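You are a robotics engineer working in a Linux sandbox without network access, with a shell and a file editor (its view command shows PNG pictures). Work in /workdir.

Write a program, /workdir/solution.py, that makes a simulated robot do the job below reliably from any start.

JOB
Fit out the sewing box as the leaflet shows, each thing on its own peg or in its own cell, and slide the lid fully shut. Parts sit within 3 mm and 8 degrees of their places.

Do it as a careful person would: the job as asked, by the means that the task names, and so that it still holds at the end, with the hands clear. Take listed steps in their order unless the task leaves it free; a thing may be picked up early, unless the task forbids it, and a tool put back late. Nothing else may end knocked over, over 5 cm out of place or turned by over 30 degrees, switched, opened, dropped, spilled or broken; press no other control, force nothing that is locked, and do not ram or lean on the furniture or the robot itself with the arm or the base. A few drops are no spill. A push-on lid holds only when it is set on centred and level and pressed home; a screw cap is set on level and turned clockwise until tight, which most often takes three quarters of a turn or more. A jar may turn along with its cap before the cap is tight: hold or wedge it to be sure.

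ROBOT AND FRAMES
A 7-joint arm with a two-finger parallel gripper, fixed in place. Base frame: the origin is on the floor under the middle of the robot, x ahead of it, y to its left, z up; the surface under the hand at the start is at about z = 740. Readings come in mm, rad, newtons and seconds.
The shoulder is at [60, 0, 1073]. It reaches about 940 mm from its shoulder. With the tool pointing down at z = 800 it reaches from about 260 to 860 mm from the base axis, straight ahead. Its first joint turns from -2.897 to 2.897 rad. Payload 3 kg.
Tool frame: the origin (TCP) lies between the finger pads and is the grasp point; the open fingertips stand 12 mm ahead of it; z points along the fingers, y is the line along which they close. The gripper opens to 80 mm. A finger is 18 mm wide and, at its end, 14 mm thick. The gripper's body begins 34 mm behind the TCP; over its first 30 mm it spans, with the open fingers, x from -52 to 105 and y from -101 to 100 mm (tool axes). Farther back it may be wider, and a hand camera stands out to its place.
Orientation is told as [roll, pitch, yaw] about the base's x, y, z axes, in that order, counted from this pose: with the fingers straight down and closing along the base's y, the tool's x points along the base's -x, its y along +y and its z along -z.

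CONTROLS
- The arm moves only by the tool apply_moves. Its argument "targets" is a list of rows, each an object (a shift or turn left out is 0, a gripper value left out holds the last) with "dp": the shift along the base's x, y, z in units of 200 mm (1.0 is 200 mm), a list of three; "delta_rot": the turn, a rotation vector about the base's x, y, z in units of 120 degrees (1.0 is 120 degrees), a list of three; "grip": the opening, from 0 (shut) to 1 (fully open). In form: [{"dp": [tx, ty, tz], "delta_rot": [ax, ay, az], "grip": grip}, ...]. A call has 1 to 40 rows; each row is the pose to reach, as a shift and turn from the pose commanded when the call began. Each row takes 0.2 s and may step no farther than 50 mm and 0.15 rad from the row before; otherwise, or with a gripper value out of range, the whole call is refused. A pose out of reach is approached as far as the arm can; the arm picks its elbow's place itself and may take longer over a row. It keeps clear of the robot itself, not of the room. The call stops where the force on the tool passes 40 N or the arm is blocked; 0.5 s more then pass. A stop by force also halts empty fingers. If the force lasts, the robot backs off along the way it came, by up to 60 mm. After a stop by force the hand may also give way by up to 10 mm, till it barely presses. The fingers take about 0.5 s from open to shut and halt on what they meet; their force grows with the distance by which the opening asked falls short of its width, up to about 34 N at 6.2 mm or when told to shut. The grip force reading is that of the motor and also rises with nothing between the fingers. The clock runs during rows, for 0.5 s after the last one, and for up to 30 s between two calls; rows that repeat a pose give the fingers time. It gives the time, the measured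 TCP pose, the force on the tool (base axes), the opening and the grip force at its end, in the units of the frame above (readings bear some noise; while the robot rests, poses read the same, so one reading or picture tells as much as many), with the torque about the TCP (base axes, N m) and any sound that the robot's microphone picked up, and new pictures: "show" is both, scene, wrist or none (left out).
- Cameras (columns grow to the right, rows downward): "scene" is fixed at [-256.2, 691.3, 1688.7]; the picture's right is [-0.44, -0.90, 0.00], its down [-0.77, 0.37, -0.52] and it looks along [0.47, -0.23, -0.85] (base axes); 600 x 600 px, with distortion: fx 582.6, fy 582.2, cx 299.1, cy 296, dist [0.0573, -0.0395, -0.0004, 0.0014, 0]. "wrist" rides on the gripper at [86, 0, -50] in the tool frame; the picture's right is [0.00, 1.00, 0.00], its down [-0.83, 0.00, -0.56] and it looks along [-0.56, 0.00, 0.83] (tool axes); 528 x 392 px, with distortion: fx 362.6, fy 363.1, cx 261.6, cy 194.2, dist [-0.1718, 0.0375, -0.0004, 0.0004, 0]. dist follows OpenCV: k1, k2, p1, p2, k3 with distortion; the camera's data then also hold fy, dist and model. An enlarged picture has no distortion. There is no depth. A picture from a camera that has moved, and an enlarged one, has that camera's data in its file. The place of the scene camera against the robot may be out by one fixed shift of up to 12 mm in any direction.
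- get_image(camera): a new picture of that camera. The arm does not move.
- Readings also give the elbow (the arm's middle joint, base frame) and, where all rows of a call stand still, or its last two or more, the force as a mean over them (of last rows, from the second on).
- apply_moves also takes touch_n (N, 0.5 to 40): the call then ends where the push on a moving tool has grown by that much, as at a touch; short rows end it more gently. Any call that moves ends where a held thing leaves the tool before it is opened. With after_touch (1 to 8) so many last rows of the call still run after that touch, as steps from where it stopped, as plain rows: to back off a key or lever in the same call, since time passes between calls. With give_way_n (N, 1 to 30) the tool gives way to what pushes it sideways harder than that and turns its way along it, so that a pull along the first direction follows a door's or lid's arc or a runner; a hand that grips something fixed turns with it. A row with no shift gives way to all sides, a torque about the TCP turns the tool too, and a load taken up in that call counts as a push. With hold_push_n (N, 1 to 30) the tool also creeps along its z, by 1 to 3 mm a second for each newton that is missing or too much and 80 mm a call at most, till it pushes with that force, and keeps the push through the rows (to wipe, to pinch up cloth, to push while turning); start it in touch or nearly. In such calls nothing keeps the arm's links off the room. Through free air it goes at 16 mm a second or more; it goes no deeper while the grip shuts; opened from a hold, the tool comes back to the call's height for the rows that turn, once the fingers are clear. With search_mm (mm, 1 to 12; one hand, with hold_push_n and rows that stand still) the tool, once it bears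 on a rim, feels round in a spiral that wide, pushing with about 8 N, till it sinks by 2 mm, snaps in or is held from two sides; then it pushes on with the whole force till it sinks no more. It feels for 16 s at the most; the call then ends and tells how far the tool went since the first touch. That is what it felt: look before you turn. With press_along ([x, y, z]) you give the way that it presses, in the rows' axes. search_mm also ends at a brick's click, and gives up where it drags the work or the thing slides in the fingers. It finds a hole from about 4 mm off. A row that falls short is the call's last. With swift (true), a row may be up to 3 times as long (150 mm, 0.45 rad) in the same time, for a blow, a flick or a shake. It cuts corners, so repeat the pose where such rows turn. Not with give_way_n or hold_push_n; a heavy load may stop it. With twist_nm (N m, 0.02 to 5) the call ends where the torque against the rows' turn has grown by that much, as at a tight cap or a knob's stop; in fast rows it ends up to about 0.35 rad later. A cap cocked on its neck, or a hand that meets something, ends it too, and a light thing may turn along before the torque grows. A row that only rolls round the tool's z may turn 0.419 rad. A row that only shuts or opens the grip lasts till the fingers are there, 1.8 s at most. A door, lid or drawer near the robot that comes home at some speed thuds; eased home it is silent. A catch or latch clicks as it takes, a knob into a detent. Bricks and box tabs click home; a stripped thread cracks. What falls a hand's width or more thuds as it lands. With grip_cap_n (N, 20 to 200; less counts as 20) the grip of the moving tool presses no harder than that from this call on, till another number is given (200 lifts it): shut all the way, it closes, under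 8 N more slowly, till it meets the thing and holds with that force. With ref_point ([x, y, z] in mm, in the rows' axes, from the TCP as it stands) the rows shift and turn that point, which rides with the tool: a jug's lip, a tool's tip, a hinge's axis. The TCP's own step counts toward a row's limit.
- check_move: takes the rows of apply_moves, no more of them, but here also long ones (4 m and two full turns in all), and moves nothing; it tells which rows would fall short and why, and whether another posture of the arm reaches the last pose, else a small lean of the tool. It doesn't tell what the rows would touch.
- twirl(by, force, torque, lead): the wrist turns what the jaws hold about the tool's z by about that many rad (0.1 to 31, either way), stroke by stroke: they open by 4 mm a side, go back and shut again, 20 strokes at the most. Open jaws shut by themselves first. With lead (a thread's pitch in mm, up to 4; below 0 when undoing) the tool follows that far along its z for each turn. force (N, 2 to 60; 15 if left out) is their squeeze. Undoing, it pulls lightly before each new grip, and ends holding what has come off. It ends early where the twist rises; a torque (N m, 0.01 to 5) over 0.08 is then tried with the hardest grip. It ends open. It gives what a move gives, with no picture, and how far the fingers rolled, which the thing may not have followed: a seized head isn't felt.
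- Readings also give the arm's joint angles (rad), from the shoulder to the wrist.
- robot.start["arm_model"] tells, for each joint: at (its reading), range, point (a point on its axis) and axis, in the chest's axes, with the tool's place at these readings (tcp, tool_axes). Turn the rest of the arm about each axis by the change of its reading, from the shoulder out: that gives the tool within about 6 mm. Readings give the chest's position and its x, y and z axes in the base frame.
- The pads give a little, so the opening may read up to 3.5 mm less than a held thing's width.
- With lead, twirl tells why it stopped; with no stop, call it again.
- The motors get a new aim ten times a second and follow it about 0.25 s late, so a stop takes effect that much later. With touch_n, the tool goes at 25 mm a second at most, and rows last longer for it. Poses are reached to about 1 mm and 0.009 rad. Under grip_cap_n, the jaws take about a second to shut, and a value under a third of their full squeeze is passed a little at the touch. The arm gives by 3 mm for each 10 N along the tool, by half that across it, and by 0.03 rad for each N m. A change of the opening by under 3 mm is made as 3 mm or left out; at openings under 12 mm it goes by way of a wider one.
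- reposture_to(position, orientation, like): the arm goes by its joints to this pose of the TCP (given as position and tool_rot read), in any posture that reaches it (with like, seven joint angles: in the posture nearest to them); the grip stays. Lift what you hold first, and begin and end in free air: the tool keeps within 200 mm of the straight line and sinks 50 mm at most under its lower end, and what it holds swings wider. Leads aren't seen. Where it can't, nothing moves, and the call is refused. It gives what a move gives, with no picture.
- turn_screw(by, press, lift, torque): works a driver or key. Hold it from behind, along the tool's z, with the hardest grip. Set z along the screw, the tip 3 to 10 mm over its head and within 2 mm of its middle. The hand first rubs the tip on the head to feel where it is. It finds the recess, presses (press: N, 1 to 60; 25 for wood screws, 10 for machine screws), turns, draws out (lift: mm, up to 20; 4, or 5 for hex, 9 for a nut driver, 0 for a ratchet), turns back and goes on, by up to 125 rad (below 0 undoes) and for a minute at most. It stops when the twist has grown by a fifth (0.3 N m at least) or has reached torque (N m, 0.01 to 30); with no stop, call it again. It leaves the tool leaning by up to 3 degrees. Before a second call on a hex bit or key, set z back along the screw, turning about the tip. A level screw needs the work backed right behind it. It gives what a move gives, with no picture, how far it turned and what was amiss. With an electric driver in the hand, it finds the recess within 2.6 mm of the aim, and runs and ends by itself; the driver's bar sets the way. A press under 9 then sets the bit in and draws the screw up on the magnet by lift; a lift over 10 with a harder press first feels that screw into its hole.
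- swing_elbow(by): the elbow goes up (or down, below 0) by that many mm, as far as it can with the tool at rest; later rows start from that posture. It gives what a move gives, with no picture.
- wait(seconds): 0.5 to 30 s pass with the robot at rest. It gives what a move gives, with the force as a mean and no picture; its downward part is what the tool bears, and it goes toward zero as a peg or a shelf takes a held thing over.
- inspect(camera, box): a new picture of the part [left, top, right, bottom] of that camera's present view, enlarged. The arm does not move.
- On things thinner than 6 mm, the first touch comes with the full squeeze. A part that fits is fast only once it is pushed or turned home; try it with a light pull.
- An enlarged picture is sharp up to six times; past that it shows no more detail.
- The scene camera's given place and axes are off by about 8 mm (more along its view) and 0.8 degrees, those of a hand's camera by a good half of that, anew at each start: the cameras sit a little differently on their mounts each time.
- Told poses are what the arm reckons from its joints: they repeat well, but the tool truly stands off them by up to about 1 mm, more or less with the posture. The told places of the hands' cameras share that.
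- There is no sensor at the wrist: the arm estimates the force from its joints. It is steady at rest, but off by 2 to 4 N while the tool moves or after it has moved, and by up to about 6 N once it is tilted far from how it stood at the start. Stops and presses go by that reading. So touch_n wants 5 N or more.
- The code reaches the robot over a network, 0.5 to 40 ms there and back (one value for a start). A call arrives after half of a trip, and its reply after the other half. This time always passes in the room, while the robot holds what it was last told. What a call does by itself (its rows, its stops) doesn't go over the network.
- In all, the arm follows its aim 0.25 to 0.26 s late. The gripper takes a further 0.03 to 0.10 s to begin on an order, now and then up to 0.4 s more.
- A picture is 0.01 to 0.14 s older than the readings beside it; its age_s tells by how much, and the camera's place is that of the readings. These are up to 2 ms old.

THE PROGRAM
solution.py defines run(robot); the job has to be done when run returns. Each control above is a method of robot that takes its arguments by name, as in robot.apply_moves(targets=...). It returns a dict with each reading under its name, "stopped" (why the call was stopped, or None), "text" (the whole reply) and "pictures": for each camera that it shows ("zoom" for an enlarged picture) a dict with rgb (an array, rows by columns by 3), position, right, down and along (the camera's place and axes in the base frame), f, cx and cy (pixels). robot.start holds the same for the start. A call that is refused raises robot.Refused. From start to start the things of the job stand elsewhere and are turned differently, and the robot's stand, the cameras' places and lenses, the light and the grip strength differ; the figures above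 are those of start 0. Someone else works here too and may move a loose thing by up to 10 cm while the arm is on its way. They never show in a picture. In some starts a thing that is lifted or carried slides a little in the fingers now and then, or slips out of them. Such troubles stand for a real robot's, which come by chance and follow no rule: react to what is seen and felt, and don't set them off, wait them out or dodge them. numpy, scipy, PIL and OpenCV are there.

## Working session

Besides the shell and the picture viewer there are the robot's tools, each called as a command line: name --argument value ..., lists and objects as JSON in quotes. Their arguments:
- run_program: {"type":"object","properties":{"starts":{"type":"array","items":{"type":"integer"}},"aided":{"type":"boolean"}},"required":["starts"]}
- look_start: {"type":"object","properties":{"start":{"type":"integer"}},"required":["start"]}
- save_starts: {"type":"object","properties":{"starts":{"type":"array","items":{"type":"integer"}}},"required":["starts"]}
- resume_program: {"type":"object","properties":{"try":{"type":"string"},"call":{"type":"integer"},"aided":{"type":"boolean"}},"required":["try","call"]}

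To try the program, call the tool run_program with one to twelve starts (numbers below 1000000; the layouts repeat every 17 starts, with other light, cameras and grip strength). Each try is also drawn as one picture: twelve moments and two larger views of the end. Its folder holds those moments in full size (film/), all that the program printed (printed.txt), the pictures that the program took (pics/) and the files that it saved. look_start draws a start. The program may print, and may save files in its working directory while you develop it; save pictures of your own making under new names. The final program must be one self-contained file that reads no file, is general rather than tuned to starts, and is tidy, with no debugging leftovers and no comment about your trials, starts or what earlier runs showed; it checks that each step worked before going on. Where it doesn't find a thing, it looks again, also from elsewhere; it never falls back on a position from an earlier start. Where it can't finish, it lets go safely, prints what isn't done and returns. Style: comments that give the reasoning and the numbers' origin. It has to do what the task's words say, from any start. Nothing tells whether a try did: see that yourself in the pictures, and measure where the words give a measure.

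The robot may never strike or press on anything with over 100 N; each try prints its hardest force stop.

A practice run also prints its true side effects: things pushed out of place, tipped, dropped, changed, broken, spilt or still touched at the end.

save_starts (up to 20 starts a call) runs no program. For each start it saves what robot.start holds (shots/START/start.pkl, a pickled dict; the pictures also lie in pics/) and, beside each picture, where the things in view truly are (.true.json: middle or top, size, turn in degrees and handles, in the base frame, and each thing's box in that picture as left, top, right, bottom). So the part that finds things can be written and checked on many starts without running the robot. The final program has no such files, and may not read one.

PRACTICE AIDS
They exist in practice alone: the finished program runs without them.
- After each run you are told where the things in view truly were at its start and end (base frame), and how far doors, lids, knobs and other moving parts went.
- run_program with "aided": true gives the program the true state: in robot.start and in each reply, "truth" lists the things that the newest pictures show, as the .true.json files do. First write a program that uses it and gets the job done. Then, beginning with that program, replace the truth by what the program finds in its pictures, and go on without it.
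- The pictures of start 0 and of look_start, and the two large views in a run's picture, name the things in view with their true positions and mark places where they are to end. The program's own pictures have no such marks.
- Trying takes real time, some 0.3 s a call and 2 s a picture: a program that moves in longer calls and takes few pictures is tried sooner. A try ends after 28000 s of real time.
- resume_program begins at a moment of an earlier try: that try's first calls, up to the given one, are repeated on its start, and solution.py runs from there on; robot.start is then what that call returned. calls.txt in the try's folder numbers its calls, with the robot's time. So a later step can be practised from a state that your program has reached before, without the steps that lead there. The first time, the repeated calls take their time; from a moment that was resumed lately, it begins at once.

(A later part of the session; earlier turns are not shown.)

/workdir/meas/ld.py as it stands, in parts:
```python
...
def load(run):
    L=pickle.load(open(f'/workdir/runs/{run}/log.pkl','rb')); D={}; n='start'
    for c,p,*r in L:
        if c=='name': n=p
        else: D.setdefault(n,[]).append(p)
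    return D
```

```bash
cd /workdir && cat src/d_things.py
```

```text
# ------------------------------------------------------------------ things

def stances(*rests):
    """Turns in which a thing may rest, from (axis, tilt, sweep, count): tilted so
    about that axis, then turned to count headings over sweep degrees."""
    return [turn(Z, sweep * i / count) @ turn(axis, tilt)
            for axis, tilt, sweep, count in rests for i in range(count)]


def half_turn(axis, z=0.0):
    return shift(z=z) @ turn(axis, 180) @ shift(z=-z)


class Grip:
    """A way to hold a thing: the tool's pose in the thing's frame, the width
    between the pads, and a cost that grows as the hold gets less sure."""

    def __init__(self, pose, width, cost=0.0):
        self.pose, self.width, self.cost = pose, width, cost


def pinch(point, closing, tilt, width, cost):
    """The grip with the middle of the fingertips at a point, closing along that
    heading (0 is the thing's y) and tilted so far about the closing line."""
    return Grip(shift(*point) @ turn(Z, closing) @ turn(Y, tilt) @ DOWN @ shift(z=-TIP), width, cost)


def barrel_grips(width, low, high, tilts, closings=(0,), at=(0, 0)):
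    """Grips across a round body that is about that wide from low to high."""
    grips, heights = [], np.arange(low + 0.25, high, 0.5)
    axis = np.c_[np.tile(at, (len(heights), 1)), heights]
    for tilt, closing, depth in itertools.product(tilts, closings, (3.5, 5, 7, 10, 14)):
        grip = pinch((*at, high - depth if abs(tilt) < 90 else low + depth), closing, tilt, width, 0)
        x, _, z = carry(inv(grip.pose), axis).T
        on_pad = 0.5 * ((abs(x) < 9) & (z < TIP) & (z > TIP - 18)).sum()
        if on_pad >= 3:
            grip.cost = 24 / min(on_pad, 12) - 2
            grips.append(grip)
    return grips


def waist_grips(width, waist, offsets, tilts):
    """Grips across a lying round body, at its waist or so far off it; the fingertips reach past its axis."""
    return [Grip(shift(z=waist + offset) @ turn(Y, side * tilt) @ DOWN @ shift(z=past - TIP),
                 width, 12 / past - 1.5 + offset / 3)
            for offset, tilt, side, past in itertools.product(offsets, tilts, (-1, 1), (2, 4, 7))]


def end_grips(radius, height):
    """Grips on the two flat ends of a spool, to get a lying one out of a tight spot."""
    return [Grip(shift(radius - depth, 0, height / 2) @ turn(Y, 90) @ turn(Z, 90) @ DOWN @ shift(z=-TIP),
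                 height, 24 / depth) for depth in (4, 6, 9, 13)]


def divider_grips(offsets, ribs=()):
    """By its faces from above; lying flat it offers only its long edges, or a pair of ribs."""
    grips = [pinch((x, 0, DIVIDER_HEIGHT - depth), closing, tilt, 5, abs(x) / 8 + 14 / depth - 1)
             for x in offsets for depth in (9, 14) for closing in (0, 180) for tilt in range(-45, 46, 15)]
    for x, side, closing, tilt in itertools.product(offsets, (-1, 1), (0, 180), (-50, -45, -40, 0, 40, 45, 50)):
        # The pads' corner leads; it stays 0.9 mm over what the plate lies on.
        flat = turn(X, 90 * side) @ shift(z=-DIVIDER_HEIGHT / 2)
        grip = pinch((1.5 * x, 0, 9 * abs(np.sin(np.radians(tilt))) - 1.6), closing, tilt, 0, 0)
        grips.append(Grip(inv(flat) @ grip.pose, DIVIDER_HEIGHT, 8))
    for x, side, tilt in itertools.product(ribs, (-1, 1), (35, 40, 45, 50, 60, 75, 90, 105, 120)):
        # The pads' corner leads; it stays 1 mm clear of the plate.
        point = x, -3.5 - 9 * abs(np.cos(np.radians(tilt))), 24 if tilt <= 50 else 17
        grips.append(pinch(point, 90 * side, -side * tilt, 13.5, 6))
    return grips


def block_grips():
    """Its cell leaves no room beside it, so it is best held by two of its pins."""
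    grips = []
    for flip, tilt in itertools.product((0, 180), (-30, -15, 0, 15, 30)):
        for depth in (5, 7, 10):
            z, cost = PIN_TOP - depth, 24 / depth - 2
            grips += [pinch((0, y, z), 90 + flip, tilt, 36.2, cost + 0.5) for y in (-19, 19)]
            grips += [pinch((x, 0, z), flip, tilt, 43.2, cost + 0.5) for x in (-15.5, 15.5)]
        grips += [pinch((0, 0, 8), closing + flip, tilt, width, 0) for closing, width in ((90, 56), (0, 66))]
    return grips


class Kind:
    """What a sort of thing looks like, how it may rest and how it may be held.

    rests: the stances that a search tries; the first is the usual one.
    wobble: how far (degrees, about its own axes) it may be from the nearest of them.
    twins: half turns that only its small details tell from the true pose.
    alike: turns that make no difference to it.
    above: the height from which on it has its colour.
    """

    def __init__(self, name, shape, colour, rests, wobble=7, twins=(), alike=(), above=0, grips=()):
        self.name, self.shape, self.colour, self.grips = name, shape, colour, grips
        self.wobble, self.twins, self.alike = wobble, twins, list(alike) or [np.eye(4)]
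        self.core = shape.core[shape.core[:, 2] > above][:40]
        self.stances = [self.grounded(stance) for stance in stances(*rests)]
        self.usual = rests[0][3]
        self.is_round = self.usual == 1
        # For each stance a point near the middle, then a dozen more to test for colour.
        anchor = self.core[norm(self.core - self.core.mean(0), axis=1).argmin()]
        self.probes = np.array([carry(stance, np.vstack([anchor, self.core[:12]])) for stance in self.stances])

    def grounded(self, stance):
        points = np.vstack([self.shape.edges[:, :3], self.shape.skin])
        return shift(z=-carry(stance, points)[:, 2].min()) @ stance


UPRIGHT, LEANING = (X, 0, 0, 1), (X, 20, 360, 8)
SPOOL_RESTS = [UPRIGHT, LEANING, (X, 44, 360, 12), (X, 70, 360, 12), (X, 90, 180, 12)]
SPINS = stances((X, 0, 360, 24))
TILTS, STEEP_TILTS = [-45, -30, -22, -15, -7, 0, 7, 15, 22, 30, 45], [52, 60, 68, 75, 80, 85, 90]


def spool_kind(name, colour, flange, thread, height, lip, bore):
    either_end = SPINS + [spin @ half_turn(Y, height / 2) for spin in SPINS]
    grips = (barrel_grips(2 * flange, 0, height, TILTS) + end_grips(flange, height)
             + waist_grips(2 * flange, height / 2, (0, height / 3), STEEP_TILTS))
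    return Kind(name, spool_shape(flange, thread, height, lip, bore), colour, SPOOL_RESTS,
                alike=either_end, grips=grips)


DIVIDER_TURNS = [half_turn(axis, DIVIDER_HEIGHT / 2) for axis in (X, Y, Z)]
BOX = Kind("box", box_shape(), "brown", [(X, 0, 180, 60)], (0.1, 0.1, 1.5), [half_turn(Z)], above=20)
RACK = Kind("divider holder", rack_shape(), "wood", [(X, 0, 180, 45)], (1, 1, 2))
# The knob is off the lid's middle: only pads before and behind it keep the nose from sinking.
LID = Kind("lid", lid_shape(), "brown",
           [(X, 0, 360, 120), *((axis, s * tilt, 360, 60) for axis, tilt in ((Y, 12), (X, 22)) for s in (-1, 1))],
           (4, 3, 1.5), above=3,
           grips=barrel_grips(23.8, 11.4, 22.1, range(-30, 31, 15), (90, 270), (KNOB_X, 0)))
LONG = Kind("long divider", divider_shape(109.5, (-SHORT_X, SHORT_X)), "wood",
            [(X, 0, 180, 72), (X, -90, 180, 72)], (6, 2, 1.5), DIVIDER_TURNS,
            grips=divider_grips((0, -18, 18), (-SHORT_X, SHORT_X)))
SHORT = Kind("short divider", divider_shape(SHORT_HALF, ()), "wood",
             [(X, 0, 180, 36), (X, 90, 180, 30), (Y, 90, 180, 18), (X, 60, 360, 36), (X, 30, 360, 36)], (8, 4, 4),
             alike=[np.eye(4)] + DIVIDER_TURNS, grips=divider_grips((0, -12, 12)))
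BLOCK = Kind("bobbin block", block_shape(), "wood", [(X, 0, 180, 30)], 4,
             alike=[np.eye(4), half_turn(Z)], grips=block_grips())
REELS = [spool_kind(f"{colour} reel", colour, 12.95, 12.1, 34, 2, 3.9)
         for colour in ("pink", "orange", "green", "purple")]
BOBBIN = spool_kind("bobbin", "cream", 10.1, 9.3, 11.7, 1, 3.1)
THIMBLE = Kind("thimble", thimble_shape(), "brass", [UPRIGHT, LEANING, (X, 86, 360, 24), (X, 180, 0, 1)], 7,
               [half_turn(X, 10.4)], SPINS, grips=barrel_grips(16.5, 1, 17, TILTS + list(range(135, 226, 15)))
               + waist_grips(16.5, 10, (0, 4, 8), STEEP_TILTS + [105]))
# The pads keep 30 degrees away from the tape's tab, which is at its x.
TAPE = Kind("tape measure", tape_shape(), "yellow", [UPRIGHT, LEANING, (X, 90, 180, 12)],
            grips=barrel_grips(50, 3, 15, (-30, -15, -7, 0, 7, 15, 30), np.r_[-60:61:10, 120:241:10]))
CUSHION = Kind("pincushion", cushion_shape(), "red", [UPRIGHT, LEANING, (X, 90, 360, 16)], above=17,
               alike=stances((X, 0, 360, 36)), grips=barrel_grips(49.6, 0, 13.7, TILTS))


class Thing:
    def __init__(self, shape, pose):
        self.shape, self.pose = shape, pose

    @property
    def middle(self):
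        return carry(self.pose, self.shape.middle)


def distance(things, points, most):
    """How far each point is from the nearest of the things, up to most."""
    flat = points.reshape(-1, 3)
    gaps, low, high = np.full(len(flat), float(most)), flat.min(0), flat.max(0)
    for thing in things:
        if norm(np.clip(thing.middle, low, high) - thing.middle) < thing.shape.radius + most:
            gaps = np.minimum(gaps, thing.shape.distance(carry(inv(thing.pose), flat), most))
    return gaps.reshape(points.shape[:-1])


class Part(Thing):
    """A thing of a known kind; its pose is None while it is not found."""

    def __init__(self, kind):
        super().__init__(kind.shape, None)
        self.kind = kind

    @property
    def can_roll(self):
        return self.kind.is_round and abs(self.pose[2, 2]) < 0.25


# --------------------------------------------------------------- searching

# A true thing has a likeness of 0.4 to 0.8; chance fits mostly stay under 0.3.
LIKELY, SURE = 0.3, 0.42


def likeness(kind, pose, views, cover=()):
    """From 0 to 1, how well the views bear out such a thing at this pose: its edges
    are there, its colour fills it, and that colour ends at its contour."""
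    edges, inside, outside = [], [], []
    for m in match_all(views, kind.shape, pose, cover, 1.0):
        # Edges of a rare direction count for more, or any two parallel lines would do.
        ways = np.rint(np.angle(m.normals @ [1, 1j]) * 4 / np.pi).astype(int) % 4
        shares = np.bincount(ways)[ways] ** -0.5
        weights = m.nearest(np.zeros(m.count), m.width(0.3))[1] / m.view.camera.clarity
        edges.append(weights * shares / shares.mean())
        mask, core = m.view.mask(kind.colour), carry(pose, kind.core)
        inside.append(sample(mask, m.view.project(core[m.view.sees(core, cover)])) / 255)
        outside.append(1 - sample(mask, m.pixels + m.outward * (2 + m.scale))[m.outward.any(1)] / 255)
    if not edges:
        return 0.0
    edges, inside, outside = map(np.concatenate, (edges, inside, outside))
    if len(inside) < 4 or len(outside) < 5:
        return 0.0
    return edges.sum() / (len(edges) + 10) * min(1.0, inside.mean() / 0.8) * (0.45 + 0.55 * outside.mean())


def propose(kind, count, view, level, allowed, cover):
    """Rough poses, with scores, where one view shows something like this kind resting
    at the given level in one of its first count stances; allowed(points) limits where."""
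    mask, shape, probes = view.mask(kind.colour), kind.shape, kind.probes[:count]
    scale = view.scale(view.meet(view.centre[None], level)[0])
    size = 2 * round(4 * scale) + 1
    seeds = cv2.morphologyEx(mask, cv2.MORPH_OPEN, np.ones((3, 3)))
    seeds = (cv2.morphologyEx(seeds, cv2.MORPH_CLOSE, np.ones((size, size))) > 128) & view.valid
    stride = max(1, round(0.8 * shape.step * scale))
    pixels = np.argwhere(seeds[::stride, ::stride])[:, ::-1] * stride
    if not len(pixels):
        return []
    points = view.meet(pixels, level + shape.middle[2])
    keep = allowed(points)
    pixels = pixels[keep][view.sees(points[keep], cover)]

    def flat(offsets):
        return np.rint(offsets).astype(int) @ [1, mask.shape[1]]

    # Within a small tile of the picture, a moved thing is just a moved outline.
    tiles, found = (pixels // (64 * max(1, scale))) @ [1, 100], []
    for tile in np.unique(tiles):
        spots = pixels[tiles == tile]
        origin = spots.mean(0)
        anchors = view.meet(np.tile(origin, (count, 1)), level + probes[:, 0, 2:])
        moves = anchors - probes[:, 0]
        offsets = flat(view.project(probes[:, 1:] + moves[:, None]) - origin)
        filled = mask.take(flat(spots)[:, None] + offsets[:, None], mode="clip").mean(2) / 255
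        for i in np.nonzero(filled.max(1) > 0.7)[0]:
            pose, good = shift(*moves[i]) @ kind.stances[i], filled[i] > 0.7
            sight = unit((view.eye - carry(pose, shape.middle)) @ pose[:3, :3])
            starts, ends = view.project(carry(pose, shape.sketch(tuple(np.rint(8 * sight)))))
            ways = unit(ends - starts) @ [1, 1j]
            grain = view.grain.take(flat(spots[good])[:, None] + flat(starts - origin), mode="clip")
            score = filled[i, good] * np.maximum(-(grain * ways.conj() ** 2).real, 0).mean(1)
            best = view.meet(spots[good][[score.argmax()]], anchors[i, 2])[0]
            found.append((score.max(), shift(*(best - anchors[i])) @ pose, view))
    return found


def best_variant(kind, pose, views, cover):
    """Of the pose, its twins and the nearest plain rest, the one that fits best,
    with its likeness.  The less likely ones have to fit clearly better."""
    shape, poses = kind.shape, [pose]
    if kind is LONG:
        # Its long edges fit as well when it is slid along them.
        slid = [pose @ shift(x) @ ends for x in np.arange(-40, 40, 2) for ends in (np.eye(4), half_turn(Z))]
        best = max(slid, key=lambda p: likeness(kind, p, views[:2], cover))
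        poses = [refine(shape, best, views, spread_of(1, (2, 0.5, 0.5), about=best[:3, :3]), cover)]
    poses += [refine(shape, poses[0] @ twin, views, spread_of(0.8, 30 / shape.radius), cover) for twin in kind.twins]
    score, pose = max(((likeness(kind, p, views, cover) * (0.9 if p[2, 2] < -0.5 else 1), p) for p in poses),
                      key=lambda pair: pair[0])
    up = pose[2, :3]
    rest = min((np.sign(up[2] + 1e-9) * Z, unit([up[0], up[1], 0])), key=lambda axis: angle(axis, up))
    if angle(rest, up) < 20:
        lean = unit(np.cross(pose[:3, :3] @ rest, Z)) * np.radians(angle(rest, up))
        level = nudge(pose, np.r_[0, 0, 0, lean], carry(pose, shape.middle))
        level = refine(shape, level, views, spread_of(1, (0.02, 0.02, 60 / shape.radius)), cover)
        if (level_score := likeness(kind, level, views, cover)) > 0.93 * score:
            return max(score, level_score), level
    return score, pose


def search(kind, views, levels, allowed, cover=(), wanted=1):
    """Poses of things of this kind in the views, as (likeness, pose), best first.
    The unusual stances are tried only if the usual ones leave a doubt."""
    shape, found = kind.shape, []
    for count in sorted({kind.usual, len(kind.stances)}):
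        rough = [guess for view in views for level in levels
                 for guess in propose(kind, count, view, level, allowed, cover)]
        rough.sort(key=lambda guess: -guess[0])
        tried = []
        for score, pose, view in rough:
            if len(tried) == 4 + 4 * wanted or score < 0.4 * rough[0][0]:
                break
            middle = carry(pose, shape.middle)
            near = [other for other in tried if norm(carry(other, shape.middle) - middle) < 0.6 * shape.radius]
            sure = [other for like, other in found if like > SURE]
            if (len(near) >= 3 or any(norm(rotvec(other, pose)) < 0.05 for other in near)
                    or any(norm(carry(other, shape.middle) - middle) < 0.6 * shape.radius for other in sure)):
                continue
            tried.append(pose)
            seeing = [v for v in views if v.sees(carry(pose, kind.core), cover).mean() > 0.4]
            seeing = sorted(seeing, key=lambda v: (v is not view, -v.scale(middle)))[:4]
            # One view leaves the distance open: the thing may stand a board's height lower.
            sight = unit(middle - view.eye)
            across = unit(np.cross(sight, view.pose[:3, 0]))
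            axes = np.c_[across, np.cross(sight, across), sight]
            pose = refine(shape, pose, seeing, spread_of((1.5, 1.5, 6), kind.wobble, axes, pose[:3, :3]), cover)
            if (distance(cover, carry(pose, kind.core), 1) < 0).mean() < 0.3 \
                    and likeness(kind, pose, seeing, cover) > LIKELY / 2:
                found = distinct(kind, found + [best_variant(kind, pose, seeing, cover)])
            if sum(like > SURE for like, _ in found) >= wanted:
                return found
    return found


def distinct(kind, found):
    """The finds, best first, without those that overlap a better one."""
    kept = []
    for score, pose in sorted(found, key=lambda pair: -pair[0]):
        others = [Thing(kind.shape, other) for _, other in kept]
        if (distance(others, carry(pose, kind.core), 3) < 2).mean() < 0.2:
            kept.append((score, pose))
    return kept


def plan_points(views, colours, z, least_area):
    """Points of the level z in big patches that most views show in these colours."""
    share = sum(view.from_above(np.maximum.reduce([view.mask(c) for c in colours]), z).astype(np.float32)
                for view in views)
    seen = sum(view.from_above(np.full_like(view.valid, 255, np.uint8), z).astype(np.float32) for view in views)
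    patches = cv2.morphologyEx(np.uint8(share > 0.6 * seen + 1), cv2.MORPH_OPEN, np.ones((5, 5)))
    _, labels, stats, _ = cv2.connectedComponentsWithStats(patches)
    big = stats[:, cv2.CC_STAT_AREA] * PLAN_STEP ** 2 > least_area
    return np.argwhere(big[labels] & (labels > 0))[:, ::-1] * PLAN_STEP - PLAN_HALF


def find_board(views, top):
    """The blue board's pose, with y away from the robot; None if too little shows."""
    points = plan_points(views, ["deep blue"], top, 12000)
    if len(points) * PLAN_STEP ** 2 < 60000:
        return None
    middle, sides, degrees = cv2.minAreaRect(np.float32(points))
    pose = shift(*middle, top - BOARD_HEIGHT) @ turn(Z, degrees + 90 * (sides[0] < sides[1]))
    return pose @ turn(Z, 180 * (pose[:2, 1] @ middle < 0))


def find_clutter(views, board):
    """Coloured heaps far bigger than any part, as 20 mm posts 60 mm high."""
    points = plan_points(views, ["pink", "yellow", "red", "green", "purple"], board[2, 3] + 30, 4000)
    clutter = Shape(1)
    for x, y in np.unique(points // 20, axis=0) * 20:
        clutter.solid((x, x + 20), (y, y + 20), (0, 60))
    return [Thing(clutter, shift(z=board[2, 3]))] if len(points) else []


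def find_leaflet(views, board):
    """The leaflet behind the board, from points of its print that two views share.
    It leans back by 30 degrees and is 420 x 310 mm; all under it counts as solid."""
    sift, points = cv2.SIFT_create(contrastThreshold=0.01), [np.zeros((0, 3))]
    marks = [(view, *sift.detectAndCompute(view.rgb, np.uint8(view.valid))) for view in views]
    for (a, a_keys, a_codes), (b, b_keys, b_codes) in itertools.combinations(marks, 2):
        pairs = cv2.BFMatcher(crossCheck=True).match(a_codes, b_codes)
        u = unit(a.meet(np.array([a_keys[p.queryIdx].pt for p in pairs]), 0) - a.eye)
        v = unit(b.meet(np.array([b_keys[p.trainIdx].pt for p in pairs]), 0) - b.eye)
        normal = np.cross(u, v)
        reach = (np.cross(b.eye - a.eye, v) * normal).sum(1) / (normal ** 2).sum(1)
        points.append((a.eye + u * reach[:, None])[(abs(unit(normal) @ (b.eye - a.eye)) < 1.2) & (reach > 50)])
    points = carry(inv(board), np.vstack(points))
    points = points[(points[:, 2] > 15) & (points[:, 1] > BOARD_HALF[1])]
    faces = [turn(Z, yaw) @ shift(y=foot) @ turn(X, -30)
             for yaw, foot in grid(np.arange(-25, 25, 0.5), np.arange(BOARD_HALF[1], 400, 2))]
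    hits = [(abs(carry(inv(face), points)[:, 1]) < 2.5).sum() for face in faces]
    if max(hits) < 10:
        return []
    face = board @ faces[np.argmax(hits)]
    # Its pale ends hardly show, but the two dark sides of the box in its last panel do.
    sides = grid([73.5, 177.5], [0], np.arange(25, 76, 5))

    def darkness(x, view):
        points = carry(face @ shift(x), sides)
        left, on, right = (sample(view.tones[..., 1], view.project(points + off * face[:3, 0]))
                           for off in (-7, 0, 7))
        return (np.minimum(left, right) - on)[view.sees(points)].sum()

    x = max(np.arange(-250, 250, 1.5), key=lambda x: sum(darkness(x, view) for view in views))
    return [Thing(Shape(1).solid((-212, 212), (-2, 150), (0, 315)), face @ shift(x))]
```

```bash
cd /workdir && cat src/b_shapes.py; ls; ls runs 2>/dev/null | tail -20; cat dev/post.py dev/p1.py; cat dev/sm.py dev/rp.py
```

```text
# ------------------------------------------------------------------ shapes

class Shape:
    """A thing as bricks and turned bodies, with z = 0 at its foot and z up.

    Edges are kept as samples: point, direction, the normals of the two faces
    that meet there, and whether the edge shows when both faces do.
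    """

    def __init__(self, step):
        self.step = step
        self.edges = np.zeros((0, 13))
        self.flanks = np.zeros((0, 5))      # x, y, radius, z, slope on turned bodies
        self.solids = np.zeros((0, 7))      # low corner, high corner, 1 if round

    def line(self, a, b, face, other, sharp=True):
        a, b = np.array(a, float), np.array(b, float)
        count = max(1, round(norm(b - a) / self.step))
        points = a + np.outer((np.arange(count) + 0.5) / count, b - a)
        rest = np.tile(np.r_[unit(b - a), face, other, sharp], (count, 1))
        self.edges = np.vstack([self.edges, np.c_[points, rest]])
        return self

    def ring(self, radius, z, at=(0, 0), face=(0, 1), other=(0, 1), sharp=True):
        """A circle; its faces' normals are given as (outward, upward)."""
        count = max(10, round(2 * np.pi * radius / self.step))
        t = np.arange(count) * 2 * np.pi / count
        out = np.c_[np.cos(t), np.sin(t), 0 * t]
        samples = np.c_[radius * out + [*at, z], np.cross(Z, out), face[0] * out + face[1] * Z,
                        other[0] * out + other[1] * Z, np.full(count, sharp)]
        self.edges = np.vstack([self.edges, samples])
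        return self

    def solid(self, xs, ys, zs, is_round=False):
        spans = np.sort([xs, ys, zs])
        self.solids = np.vstack([self.solids, np.r_[spans[:, 0], spans[:, 1], is_round]])
        return self

    def brick(self, xs, ys, zs):
        spans, axes = np.sort([xs, ys, zs]).astype(float), np.eye(3)
        for i, p, q in itertools.product(range(3), (0, 1), (0, 1)):
            j, k = (i + 1) % 3, (i + 2) % 3
            base = spans[j, p] * axes[j] + spans[k, q] * axes[k]
            self.line(base + spans[i, 0] * axes[i], base + spans[i, 1] * axes[i],
                      (2 * p - 1) * axes[j], (2 * q - 1) * axes[k])
        return self.solid(xs, ys, zs)

    def rib(self, place, foot, top):
        """One side of a groove for a divider; place(across, out, z) tells where it stands."""
        origin = np.array(place(0, 0, 0))
        across, out = place(1, 0, 0) - origin, place(0, 1, 0) - origin
        section = [(2.85, foot), (6.75, foot), (6.75, top), (4.3, top), (2.85, top - 4)]
        faces = [-Z, across, Z, unit(1.45 * Z - 4 * across), -across]
        for i, (a, z) in enumerate(section):
            b, next_z = section[(i + 1) % 5]
            self.line(place(a, 5, z), place(b, 5, next_z), out, faces[i])
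            self.line(place(a, 0, z), place(a, 5, z), faces[i - 1], faces[i], i < 4)
        for a, z in ((2.85, top - 4), (4.3, top)):
            self.solid(*np.c_[place(a, 0, foot), place(6.75, 5, z)])
        return self

    def lathe(self, profile, at=(0, 0), smooth=()):
        """A turned body from (radius, z) points, foot first; smooth ones are no creases."""
        faces = [(0, -1)]
        for (r0, z0), (r1, z1) in itertools.pairwise(profile):
            faces.append(unit([z1 - z0, r0 - r1]))
            if z1 > z0:
                count = max(1, round((z1 - z0) / self.step))
                self.flanks = np.vstack([self.flanks] + [
                    [*at, r0 + t * (r1 - r0), z0 + t * (z1 - z0), (r1 - r0) / (z1 - z0)]
                    for t in (np.arange(count) + 0.5) / count])
                r = min(r0, r1)
                self.solid((at[0] - r, at[0] + r), (at[1] - r, at[1] + r), (z0, z1), True)
        faces.append((0, 1))
        for i, (radius, z) in enumerate(profile):
            self.ring(radius, z, at, faces[i], faces[i + 1], i not in smooth)
        return self

    @cached_property
    def middle(self):
        return (self.solids[:, :3].min(0) + self.solids[:, 3:6].max(0)) / 2

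    @cached_property
    def radius(self):
        return norm(self.solids[:, 3:6].max(0) - self.middle)

    @cached_property
    def core(self):
        """Points well inside, which show the thing's colour from every side."""
        sizes = self.solids[:, 3:6] - self.solids[:, :3]
        picks = RANDOM.choice(len(sizes), 400, p=sizes.prod(1) / sizes.prod(1).sum())
        room = np.maximum(sizes[picks] / 2 - 1.5, 0)
        room[:, :2] *= np.where(self.solids[picks, 6:] > 0, 0.7, 1)
        return self.solids[picks, :3] + sizes[picks] / 2 + room * RANDOM.uniform(-1, 1, (400, 3))

    @cached_property
    def skin(self):
        """About 60 points spread over its surface, for testing the room round it."""
        bricks = [grid(*np.linspace(s[:3], s[3:6], 3).T) for s in self.solids if not s[6]]
        points = np.vstack([self.edges[:, :3], *bricks])
        picks = [points[0]]
        while len(picks) < 60:
            picks.append(points[norm(points[:, None] - picks, axis=2).min(1).argmax()])
        return np.array(picks)

    def distance(self, points, most):
        """How far each point is from the shape (below 0 inside it), up to most."""
        gaps = np.full(len(points), float(most))
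        low, high = self.solids[:, :3] - most, self.solids[:, 3:6] + most
        near = np.nonzero(((points > low.min(0)) & (points < high.max(0))).all(1))[0]
        if not len(near):
            return gaps
        x, y, z = points[near].T
        close = ((low < points[near].max(0)) & (high > points[near].min(0))).all(1)
        for x0, y0, z0, x1, y1, z1, is_round in self.solids[close]:
            a, b, c = np.maximum(x0 - x, x - x1), np.maximum(y0 - y, y - y1), np.maximum(z0 - z, z - z1)
            if is_round:
                a, b = np.hypot(x - (x0 + x1) / 2, y - (y0 + y1) / 2) - (x1 - x0) / 2, -np.inf
            outside = np.sqrt(sum(np.maximum(d, 0) ** 2 for d in (a, b, c)))
            gaps[near] = np.minimum(gaps[near], outside + np.minimum(np.maximum(np.maximum(a, b), c), 0))
        return gaps

    @lru_cache(maxsize=3000)
    def sketch(self, direction):
        """A few samples of the outline from a rounded direction, for a quick search."""
        points, ways, _ = self.outline(self.middle + 300 * unit(direction))
        few = RANDOM.permutation(len(points))[:int(60 + self.radius)]
        return np.array([points[few], points[few] + 0.1 * ways[few]])

    def spans(self, points, ways, skin):
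        """Where each line enters and leaves each solid, shrunk by skin."""
        low, high = self.solids[:, :3] + skin, self.solids[:, 3:6] - skin
        ways = np.where(abs(ways) < 1e-6, 1e-6, ways)
        enter, leave = -np.inf, np.inf
        for i in range(3):
            a = (low[:, i] - points[:, i, None]) / ways[:, i, None]
            b = (high[:, i] - points[:, i, None]) / ways[:, i, None]
            enter, leave = np.maximum(enter, np.minimum(a, b)), np.minimum(leave, np.maximum(a, b))
        turned = self.solids[:, 6] > 0
        if turned.any():
            off = points[:, None, :2] - (low + high)[turned, :2] / 2
            a = (ways[:, :2] ** 2).sum(1)[:, None]
            b = (off * ways[:, None, :2]).sum(2)
            c = (off ** 2).sum(2) - ((high - low)[turned, 0] / 2) ** 2
            root = np.sqrt(np.maximum(b * b - a * c, 0))
            enter[:, turned] = np.maximum(enter[:, turned], (-b - root) / a)
            leave[:, turned] = np.minimum(leave[:, turned], (-b + root) / a)
        return enter, leave

    def hides(self, points, eye, skin=0.15):
        enter, leave = self.spans(points, unit(eye - points), skin)
        reach = norm(eye - points, axis=1)[:, None]
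        return ((leave > enter + 1e-6) & (leave > 0.6) & (enter < reach)).any(1)

    def outline(self, eye):
        """The edges seen from eye: points, directions, and outward normals,
        which are zero except on the outer contour."""
        e = self.edges
        sight = eye - e[:, :3]
        front, other = (e[:, 6:9] * sight).sum(1) > 0, (e[:, 9:12] * sight).sum(1) > 0
        rows = np.c_[e[:, :6], (e[:, 6:9] + e[:, 9:12]) * (front != other)[:, None]]
        rows = [rows[(front != other) | (front & (e[:, 12] > 0))]]
        # A turned body's contour runs where its surface is edge-on to the eye.
        x, y, r, z, slope = self.flanks.T
        cosine = (r + slope * (eye[2] - z)) / (np.hypot(eye[0] - x, eye[1] - y) + 1e-9)
        for side in (-1, 1):
            t = np.arctan2(eye[1] - y, eye[0] - x) + side * np.arccos(np.clip(cosine, -1, 1))
            c, s = np.cos(t), np.sin(t)
            along = unit(np.c_[slope * c, slope * s, np.ones_like(t)])
            rows.append(np.c_[x + r * c, y + r * s, z, along, c, s, -slope][abs(cosine) < 1])
        rows = np.vstack(rows)
        enter, leave = self.spans(rows[:, :3], unit(eye - rows[:, :3]), 0.15)
        crossed = leave > enter + 1e-6
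        rows[crossed.any(1), 6:] = 0
        rows = rows[~(crossed & (leave > 0.6)).any(1)]
        return rows[:, :3], rows[:, 3:6], rows[:, 6:]


# The box's own frame: x toward the open end, y toward the pegs at the back.
FLOOR, SILL, RIM = 6.0, 49.5, 59.0
PEG_XS, PEG_Y, POST_X, POST_SEAT, PEG_TOP = (-84, -42, 0, 42), 43.0, 84.0, 22.0, 33.7
LONG_Y, SHORT_X, CELL_X, CELL_Y, DIVIDER_HEIGHT = 15.0, 37.0, 74.75, -27.5, 34.0
PINS, BLOCK_TOP, PIN_TOP = [(x, y) for y in (19, -19) for x in (-15.5, 15.5)], 17.0, 29.0
KNOB_X, LID_HALF, MOUTH_X, GROOVE_LENGTH = 48.0, 115.5, 118.0, 232.0
TABLE, BOARD_HALF, BOARD_HEIGHT = 740.0, (360.0, 185.0), 9.0
SLOT_XS, SLOT_FLOOR, SHORT_HALF = (-50, 0, 50), 6.0, 39.5


def box_shape():
    box = Shape(3.0)
    for s in (-1, 1):
        box.line((-118, s * 75.5, RIM), (118, s * 75.5, RIM), Z, s * Y)
        box.line((-110, s * 67.5, RIM), (118, s * 67.5, RIM), Z, -s * Y)
        box.line((-110, s * 67.5, FLOOR), (110, s * 67.5, FLOOR), Z, -s * Y)
        box.line((s * 110, -67.5, FLOOR), (s * 110, 67.5, FLOOR), Z, -s * X)
        box.line((-118, s * 75.5, 0), (118, s * 75.5, 0), -Z, s * Y)
        box.line((s * 118, -75.5, 0), (s * 118, 75.5, 0), -Z, s * X)
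        box.line((118, s * 67.5, RIM), (118, s * 75.5, RIM), Z, X)
        box.line((-114 + s * 4, -67.5, RIM), (-114 + s * 4, 67.5, RIM), Z, s * X)
        box.line((114 + s * 4, -67.5, SILL), (114 + s * 4, 67.5, SILL), Z, s * X)
        box.solid((-118, 118), (s * 67.5, s * 75.5), (0, RIM))
        box.solid((s * 110, s * 118), (-75.5, 75.5), (0, SILL if s > 0 else RIM))
        for t in (-1, 1):
            box.line((t * 118, s * 75.5, 0), (t * 118, s * 75.5, SILL), t * X, s * Y, False)
            box.rib(lambda across, out, z, s=s, t=t: (s * (110 - out), LONG_Y + t * across, z), FLOOR, 39.5)
            box.rib(lambda across, out, z, s=s, t=t: (s * SHORT_X + t * across, out - 67.5, z), FLOOR, 39.5)
    for x in PEG_XS:
        box.lathe([(3, FLOOR), (3, PEG_TOP - 3), (1.8, PEG_TOP)], (x, PEG_Y), smooth=(1,))
    box.lathe([(11, FLOOR), (11, POST_SEAT), (5.5, POST_SEAT), (5.5, 32), (3.5, 36)],
              (POST_X, PEG_Y), smooth=(3,))
    return box.solid((-118, 118), (-75.5, 75.5), (0, FLOOR))


def spool_shape(flange, thread, height, lip, bore):
    spool = Shape(1.5).lathe([(flange, 0), (flange, lip), (thread, lip), (thread, height - lip),
                              (flange, height - lip), (flange, height)], smooth=(1, 2, 3, 4))
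    return spool.ring(bore, height).ring(bore, 0, face=(0, -1), other=(0, -1))


def divider_shape(half, ribs):
    """A 5 mm plate bevelled all round; rib pairs on its -y face open in a funnel at the top."""
    divider, top = Shape(2.5), DIVIDER_HEIGHT
    for s, t in itertools.product((-1, 1), repeat=2):
        z, bevel, corner = top / 2 * (1 + t), unit([0, s * 2.3, t * 0.9]), unit([t, s, 0])
        divider.line((-half, s * 1.6, z), (half, s * 1.6, z), t * Z, bevel)
        divider.line((-half, s * 2.5, z - t * 2.3), (half, s * 2.5, z - t * 2.3), bevel, s * Y)
        divider.line((t * half, s * 1.6, 1), (t * half, s * 1.6, top - 1), t * X, corner, False)
        divider.line((t * (half - 0.9), s * 2.5, 1), (t * (half - 0.9), s * 2.5, top - 1), corner, s * Y, False)
    divider.solid((0.9 - half, half - 0.9), (-2.5, 2.5), (2.3, top - 2.3))
    divider.solid((-half, half), (-1.6, 1.6), (0, top))
    # Seen edge-on, only the four corners tell where it is: they get close samples.
    divider.step = 0.7
    for s, t in itertools.product((-1, 1), repeat=2):
        divider.line((s * half, -1.4, top / 2 * (1 + t)), (s * half, 1.4, top / 2 * (1 + t)), t * Z, s * X)
    divider.step = 1.5
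    for x, side in itertools.product(ribs, (-1, 1)):
        divider.rib(lambda across, out, z, x=x, side=side: (x + side * across, -2.5 - out, z), 0, top - 0.5)
    return divider


def block_shape():
    block = Shape(2.0).brick((-28, 28), (-33, 33), (0, BLOCK_TOP))
    for pin in PINS:
        block.lathe([(2.6, BLOCK_TOP), (2.6, PIN_TOP - 2), (1.7, PIN_TOP)], pin, smooth=(1,))
    return block


def rack_shape():
    rack = Shape(3.0)
    ends = [-70] + [x + side * 3.4 for x in SLOT_XS for side in (-1, 1)] + [70]
    for xs in zip(ends[::2], ends[1::2]):
        rack.brick(xs, (-22, 22), (0, 18.3))
    return rack.solid((-70, 70), (-22, 22), (0, SLOT_FLOOR))


def lid_shape():
    """The clear plate hardly shows: strip and knob tell its pose."""
    lid = Shape(2.0).brick((107.7, LID_HALF), (-66.3, 66.3), (3, 10))
    lid.solid((-LID_HALF, LID_HALF), (-70.7, 70.7), (0, 3))
    return lid.lathe([(8.7, 3), (8.7, 11.4), (11.9, 11.4), (11.9, 22.1), (11, 23.4)],
                     (KNOB_X, 0), smooth=(1, 4))


def board_shape():
    x, y = BOARD_HALF
    return Shape(1).solid((-x, x), (-y, y), (0, BOARD_HEIGHT))


def thimble_shape():
    thimble = Shape(1.2).lathe([(8.85, 0), (8.85, 3.2), (8.35, 3.2), (7.6, 16), (7, 19), (5, 20.8)],
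                               smooth=(1, 2, 3, 4))
    return thimble.ring(7.3, 0, face=(0, -1), other=(0, -1))


def tape_shape():
    return Shape(2.0).lathe([(22, 0), (25, 3), (25, 15), (22, 18)]).ring(7, 18)


def cushion_shape():
    return Shape(2.0).lathe([(24.8, 0), (24.8, 13.7), (22, 13.7), (24.6, 19), (24.2, 24), (22, 29),
                             (16.5, 33), (8, 35.7)], smooth=(2, 3, 4, 5, 6, 7))


build.py
dev
exp
meas
mont.py
pics
runs
shots
solution.py
src
src_016
start0
trace.txt
v
016_start1
016_start12
016_start16
016_start3
016_start6
016_start8
017_start34
017_start35
017_start36
017_start37
017_start38
017_start39
017_start40
017_start41
017_start42
017_start43
017_start44
017_start45
018_start0
018_start1

import pickle
def run(robot):
    log=[]
    class Spy:
        start=robot.start
        def apply_moves(s,**k):
            r=robot.apply_moves(**k); s.r=r; return r
    spy=Spy(); arm=Arm(spy); rng=np.random.default_rng(int(robot.start['position'][0]))
    home=robot.start
    for i in range(70):
        while True:
            b=rng.uniform(25,65); r=rng.uniform(330,740)
            T=shift(60+r*np.cos(np.radians(b)),r*np.sin(np.radians(b)),rng.uniform(880,900))@turn(Z,rng.uniform(0,360))@turn(Y,rng.choice([0,7,15,-15,30,-30,45,-45]))@DOWN
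            if np.isfinite(strain(T)): break
        ok=arm.follow(route(arm.aim,T,45)+[T]); r=spy.r
        log.append(dict(T=T,pose=arm.pose,q=r['joint angles'],elbow=r['elbow'],ok=ok,text=[l for l in r['text'].split('\n') if 'reach' in l]))
        if not ok or i%10==9:
            try:
                r=robot.swing_elbow(by=300); arm.read(r); arm.aim=arm.pose
                log.append(dict(T=T,pose=arm.pose,q=r['joint angles'],elbow=r['elbow'],ok='swing',text=r['text'][:300],clock=r['clock']-spy.r['clock']))
            except robot.Refused as e: log.append(dict(ok='refused swing',text=str(e)))
        if not ok:
            try:
                t0=r['clock']; r=robot.reposture_to(position=list(home['position']),orientation=[0,0,0],like=list(home['joint angles'])); arm.read(r); arm.aim=arm.pose
                log.append(dict(T=arm.pose,pose=arm.pose,q=r['joint angles'],elbow=r['elbow'],ok='repost',text=r['text'][:300],clock=r['clock']-t0))
            except robot.Refused as e: log.append(dict(ok='refused repost',text=str(e)))
    pickle.dump((log,robot.start['arm_model'],arm.offset),open('post.pkl','wb'))
from lib import *
import cv2
exec(src('e'))
for s in (0,1):
    log,model,off=pickle.load(open(f'/workdir/runs/018_start{s}/post.pkl','rb'))
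    for i,e in enumerate(log[:48] if s==0 else log):
        if 'q' not in e: print(e); continue
        if s==1 and e['ok'] is True and log[min(i+1,len(log)-1)]['ok'] is True: continue
        T=e['T']; b=np.radians(bearing(T[:3,3])); out=np.array([np.cos(b),np.sin(b),0]); side=np.cross(Z,out); a=T[:3,2]
        print(f"{i} r{norm((T[:3,3]-SHOULDER)[:2]):.0f} out{np.degrees(np.arctan2(a@out,-a[2])):.0f} side{np.degrees(np.arcsin(a@side)):.0f} spin{spin(T):.0f}",np.degrees(e['q']).round().astype(int).tolist(),'el',round(e['elbow'][2]-1073),'' if e['ok'] is True else (e['ok'],str(e['text'])[60:150] if e['ok'] is False else round(e['clock'],1)))
import sys,re,glob
def short(l):
    l=re.sub(r'stopped in row (\d+): the force on the tool changed.*?lies on the r',r'touch r\1',l); l=re.sub(r'\s+',' ',l); l=l.replace('[ ','[').replace(' ]',']').replace('est-true','e').replace('off home','').replace('final=','')
    return l[:200]
def vec(l,key): return [float(x) for x in re.search(re.escape(key)+r' *\[([^\]]*)\]',l).group(1).split()]
for d in sys.argv[1:]:
  for f in sorted(glob.glob(f'/workdir/runs/{d}/trace.txt')):
    L=open(f).read().split('\n'); print('==',f.split('/')[-2]); i=0; ok=[]
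    while i<len(L):
        b=L[i:i+8]; b=[x for x in b]; n=6
        if len(b)>1 and '  tab ' in b[1]: b.pop(1); n+=1
        k=[j for j,x in enumerate(b[:6]) if 'track' in x and 'True' in x]
        for j in k[::-1]: b.pop(j); n+=1
        if len(b)>=6 and 'locate' in b[0] and 'final=True' in b[1] and 'grasp True' in b[2] and ' hold ' in b[3] and 'let go' in b[4] and 'HOME' in b[5]:
            mv=max(map(abs,vec(b[3],'moved'))); sc=lambda l:max(map(float,re.findall(r'(?:fit|find| s)(0\.\d\d)',l)[-2:])); err=float(re.search(r'err (\S+)',b[5]).group(1))
            et=max(map(abs,vec(b[3],'est-true'))) if 'est-true' in b[3] else 0
            if mv<1.6 and et<2 and err<2.5:
                ok.append(f"{b[0].split('locate ')[1][:3]} {sc(b[0])*100:.0f}/{sc(b[5])*100:.0f} {err}"); i+=n; continue
        if ok: print('   ok:',', '.join(ok)); ok=[]
        l=L[i]; i+=1
        if l and not any(w in l for w in ('grasp True','stock box')) and not ('watch' in l and max(map(abs,vec(l,'watch')))<2): print(short(l))
from lib import *
import cv2
exec(src('z'))
class Replay:
    def __init__(s,d):
        d=f'/workdir/runs/{d}'; s.S=S=pickle.load(open(d+'/trace.pkl','rb')); s.ev=S['events']
        s.files=[f for f in sorted(glob.glob(d+'/pics/*.png'),key=lambda f:int(f.split('/')[-1].split('_')[0])) if not f.split('/')[-1].startswith('000')]
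        class R: start=pickle.load(open('/workdir/shots/0/start.pkl','rb'))
        s.job=Job(R()); s.b=b=s.job.bench; b.camera.error,b.camera.gains,b.camera.table_warmth=S['camera']; b.board=S['board']; b.camera.clarity=S.get('clarity',0.7 if 'start8' in d else 1.0)
        def mk(sol,pose):
            sh=Shape(1); sh.solids=sol; return Thing(sh,pose)
        b.ground,b.leaflet,b.clutter=[[mk(*t) for t in ts] for ts in S['extras']]
    def view(s,n):
        "n counts from 1, as p<n> in the trace"
        c,p,o=s.S['pics'][n-1]; return View(dict(p,rgb=cv2.imread(s.files[n-1])[:,:,::-1].copy()),s.b.camera,o)
    def at(s,e):
        b=s.b
        for p,P in zip(b.parts,e['poses']): p.pose=None if P is None else P.copy()
        b.held=None if e['held'] is None else b.parts[e['held']]; b.hold=e['hold']; b.arm.pose=b.arm.aim=e['tool']
        return None if e['part'] is None else b.parts[e['part']]
    def event(s,pic,name=None): return [e for e in s.ev if e['pic']==pic and name in (None,e['name'])][0]
```

```bash
cd /workdir/dev && OMP_NUM_THREADS=1 python3 p1.py | cut -c1-170 | head -90; python3 - <<'E'
import pickle
log,model,off=pickle.load(open('/workdir/runs/018_start0/post.pkl','rb'))
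print(model)
E
```

```text
0 r337 out6 side14 spin23 [64, -17, -20, 170, 23, 22, -92] el 325 
1 r689 out-1 side-7 spin40 [72, 38, -17, 93, 5, 51, -86] el 199 
2 r681 out-15 side26 spin-106 [48, 51, -32, 74, 47, 87, 36] el 147 
3 r652 out0 side0 spin130 [42, 31, -7, 104, 5, 46, -178] el 230 
4 r520 out0 side0 spin-130 [98, 21, -55, 132, 29, 39, 65] el 277 
5 r389 out25 side-39 spin-108 [149, 34, -97, 163, -41, 17, 119] el 269 
6 r538 out-2 side7 spin-119 [74, 19, -40, 127, 28, 43, 53] el 277 
7 r447 out19 side-24 spin80 [83, 0, -17, 151, -66, 27, -64] el 317 
8 r456 out-39 side25 spin-81 [75, 26, -28, 115, 29, 87, 10] el 251 
9 r516 out-30 side-1 spin136 [46, 26, -7, 109, 2, 75, -183] el 247 
10 r516 out-30 side-1 spin136 [46, 26, -7, 109, 2, 75, -183] el 247 ('swing', 0.8)
11 r676 out30 side-3 spin-52 [58, 33, -27, 116, 46, 8, -26] el 226 
12 r449 out-9 side12 spin-100 [96, 11, -50, 140, 28, 47, 31] el 301 
13 r628 out5 side-5 spin87 [77, 27, -19, 114, 5, 36, -133] el 248 
14 r628 out45 side6 spin-36 [8, 46, 62, 128, 46, -32, -75] el 190 
15 r670 out-27 side14 spin107 [23, 55, 18, 63, -1, 91, -152] el 118 
16 r364 out0 side0 spin35 [27, -11, 20, 162, 8, 28, -85] el 325 
17 r420 out0 side0 spin30 [18, -3, 15, 153, 1, 30, -75] el 319 
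18 r497 out3 side45 spin42 [10, 16, 14, 131, 52, 56, -138] el 283 
19 r492 out-25 side38 spin73 [15, 24, 12, 118, 30, 72, -147] el 257 
20 r650 out7 side29 spin34 [19, 30, 8, 106, 36, 48, -110] el 234 
21 r650 out7 side29 spin34 [19, 30, 8, 106, 36, 48, -110] el 234 ('swing', 0.8)
22 r373 out14 side27 spin19 [27, -11, 21, 162, 65, 35, -125] el 325 
23 r539 out-3 side-6 spin16 [19, 15, 7, 127, -12, 42, -50] el 284 
24 r740 out36 side-28 spin-87 [67, 42, -34, 101, -46, 17, 94] el 187 
25 r402 out0 side0 spin51 [23, -4, 3, 156, 1, 27, -96] el 321 
26 r498 out37 side-28 spin93 [32, 9, 14, 143, -101, 33, -42] el 300 
27 r490 out-7 side1 spin-49 [32, 10, 24, 134, -5, 44, 8] el 298 
28 r366 out0 side0 spin-144 [17, -10, 14, 162, 5, 28, 96] el 325 
29 r616 out0 side0 spin65 [17, 28, 28, 112, -19, 43, -98] el 243 
30 r583 out27 side-14 spin-73 [78, 20, -30, 133, -51, 5, 78] el 274 
31 r548 out26 side-38 spin-106 [93, 28, -61, 134, -50, 25, 118] el 261 
32 r548 out26 side-38 spin-106 [94, 28, -61, 134, -50, 25, 118] el 261 ('swing', 0.8)
33 r421 out12 side10 spin-5 [74, -5, -44, 159, 24, 15, -63] el 320 
34 r678 out-14 side4 spin119 [54, 45, -19, 79, 18, 74, -174] el 169 
35 r646 out-9 side44 spin-126 [76, 45, -36, 90, 64, 88, 41] el 177 
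36 r482 out4 side15 spin31 [75, 7, -42, 141, 34, 35, -107] el 306 
37 r523 out15 side-43 spin60 [112, 37, -66, 135, -25, 30, -68] el 234 
38 r557 out-27 side-13 spin-17 [107, 41, -47, 101, 15, 77, -37] el 202 
39 r574 out-29 side-6 spin-33 [79, 49, -53, 93, 28, 86, -30] el 169 
40 r607 out2 side-15 spin54 [79, 33, -45, 116, 12, 39, -103] el 233 
41 r705 out29 side-7 spin120 [63, 34, -19, 112, 1, 7, -161] el 220 
42 r695 out10 side-11 spin-92 [94, 57, -61, 98, 50, 47, 23] el 139 
43 r695 out10 side-11 spin-92 [60, 35, -18, 102, -2, 35, 53] el 213 ('swing', 1.8)
44 r699 out-13 side7 spin107 [34, 52, 33, 73, -19, 75, -144] el 140 
45 r724 out-14 side6 spin112 [27, 58, 29, 61, -19, 81, -150] el 109 
46 r409 out-42 side-19 spin-17 [53, 19, 14, 123, -18, 83, -10] el 274 
47 r690 out-11 side10 spin-88 [36, 43, -1, 80, 11, 70, 35] el 177 
9 r364 out0 side0 spin95 [99, -21, -72, 160, -40, 33, -112] el 304 
10 r364 out0 side0 spin95 [82, -13, -52, 162, -23, 28, -124] el 319 ('swing', 1.2)
20 r729 out25 side-17 spin-81 [103, 54, -53, 101, 41, 25, 19] el 147 
21 r729 out25 side-17 spin-81 [78, 38, -26, 103, -13, 19, 54] el 202 ('swing', 1.7)
31 r521 out44 side9 spin148 [1, 23, 46, 154, -2, -33, -203] el 267 
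32 r521 out44 side9 spin148 [1, 23, 46, 154, -2, -33, -203] el 267 ('swing', 0.8)
42 r442 out-15 side-43 spin29 [9, 16, 32, 132, -48, 72, -28] el 285 
43 r442 out-15 side-43 spin29 [9, 16, 32, 132, -48, 72, -28] el 285 ('swing', 0.8)
53 r395 out-27 side14 spin107 [-42, 38, 78, 137, -24, 67, -134] el 240 
54 r395 out-27 side14 spin107 [-22, 14, 59, 138, 0, 62, -155] el 295 ('swing', 1.3)
64 r435 out0 side0 spin-12 [17, 0, 14, 150, 0, 29, -33] el 315 
65 r435 out0 side0 spin-12 [17, 1, 14, 150, 0, 29, -33] el 315 ('swing', 0.8)
75 r362 out-36 side-29 spin-2 [-8, 18, 62, 136, -35, 83, -7] el 288 
76 r362 out-36 side-29 spin-2 [-4, 16, 58, 136, -33, 82, -9] el 291 ('swing', 0.9)
{'at': [0.67614, -0.14469, 0.02793, 2.18027, 0.00436, 1.10654, 0.7018], 'range': [[-2.86234, 2.86234], [-1.72788, 1.72788], [-2.86234, 2.86234], [0.10472, 3.03687], [-2.86234, 2.86234], [-0.57596, 3.12414], [-3.64774, 2.07694]], 'point': [[60.0, 0.0, 0.0], [60.0, 0.0, 0.0], [24.5, -28.5, 312.7], [86.7, 24.4, 324.6], [376.8, 270.1, 226.2], [376.8, 270.1, 226.2], [444.0, 326.9, 119.2]], 'axis': [[0.0, 0.0, 1.0], [-0.6258, 0.78, 0.0], [-0.1125, -0.0903, 0.9895], [-0.6472, 0.7623, -0.004], [0.6827, 0.5772, -0.4482], [-0.6457, 0.7636, -0.0001], [-0.0003, -0.0004, -1.0]], 'slides': [False, False, False, False, False, False, False], 'tcp': [443.9, 326.9, 19.2], 'tool_axes': [[-1.0, -0.0001, 0.0003], [-0.0001, 1.0, -0.0004], [-0.0003, -0.0004, -1.0]]}
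```

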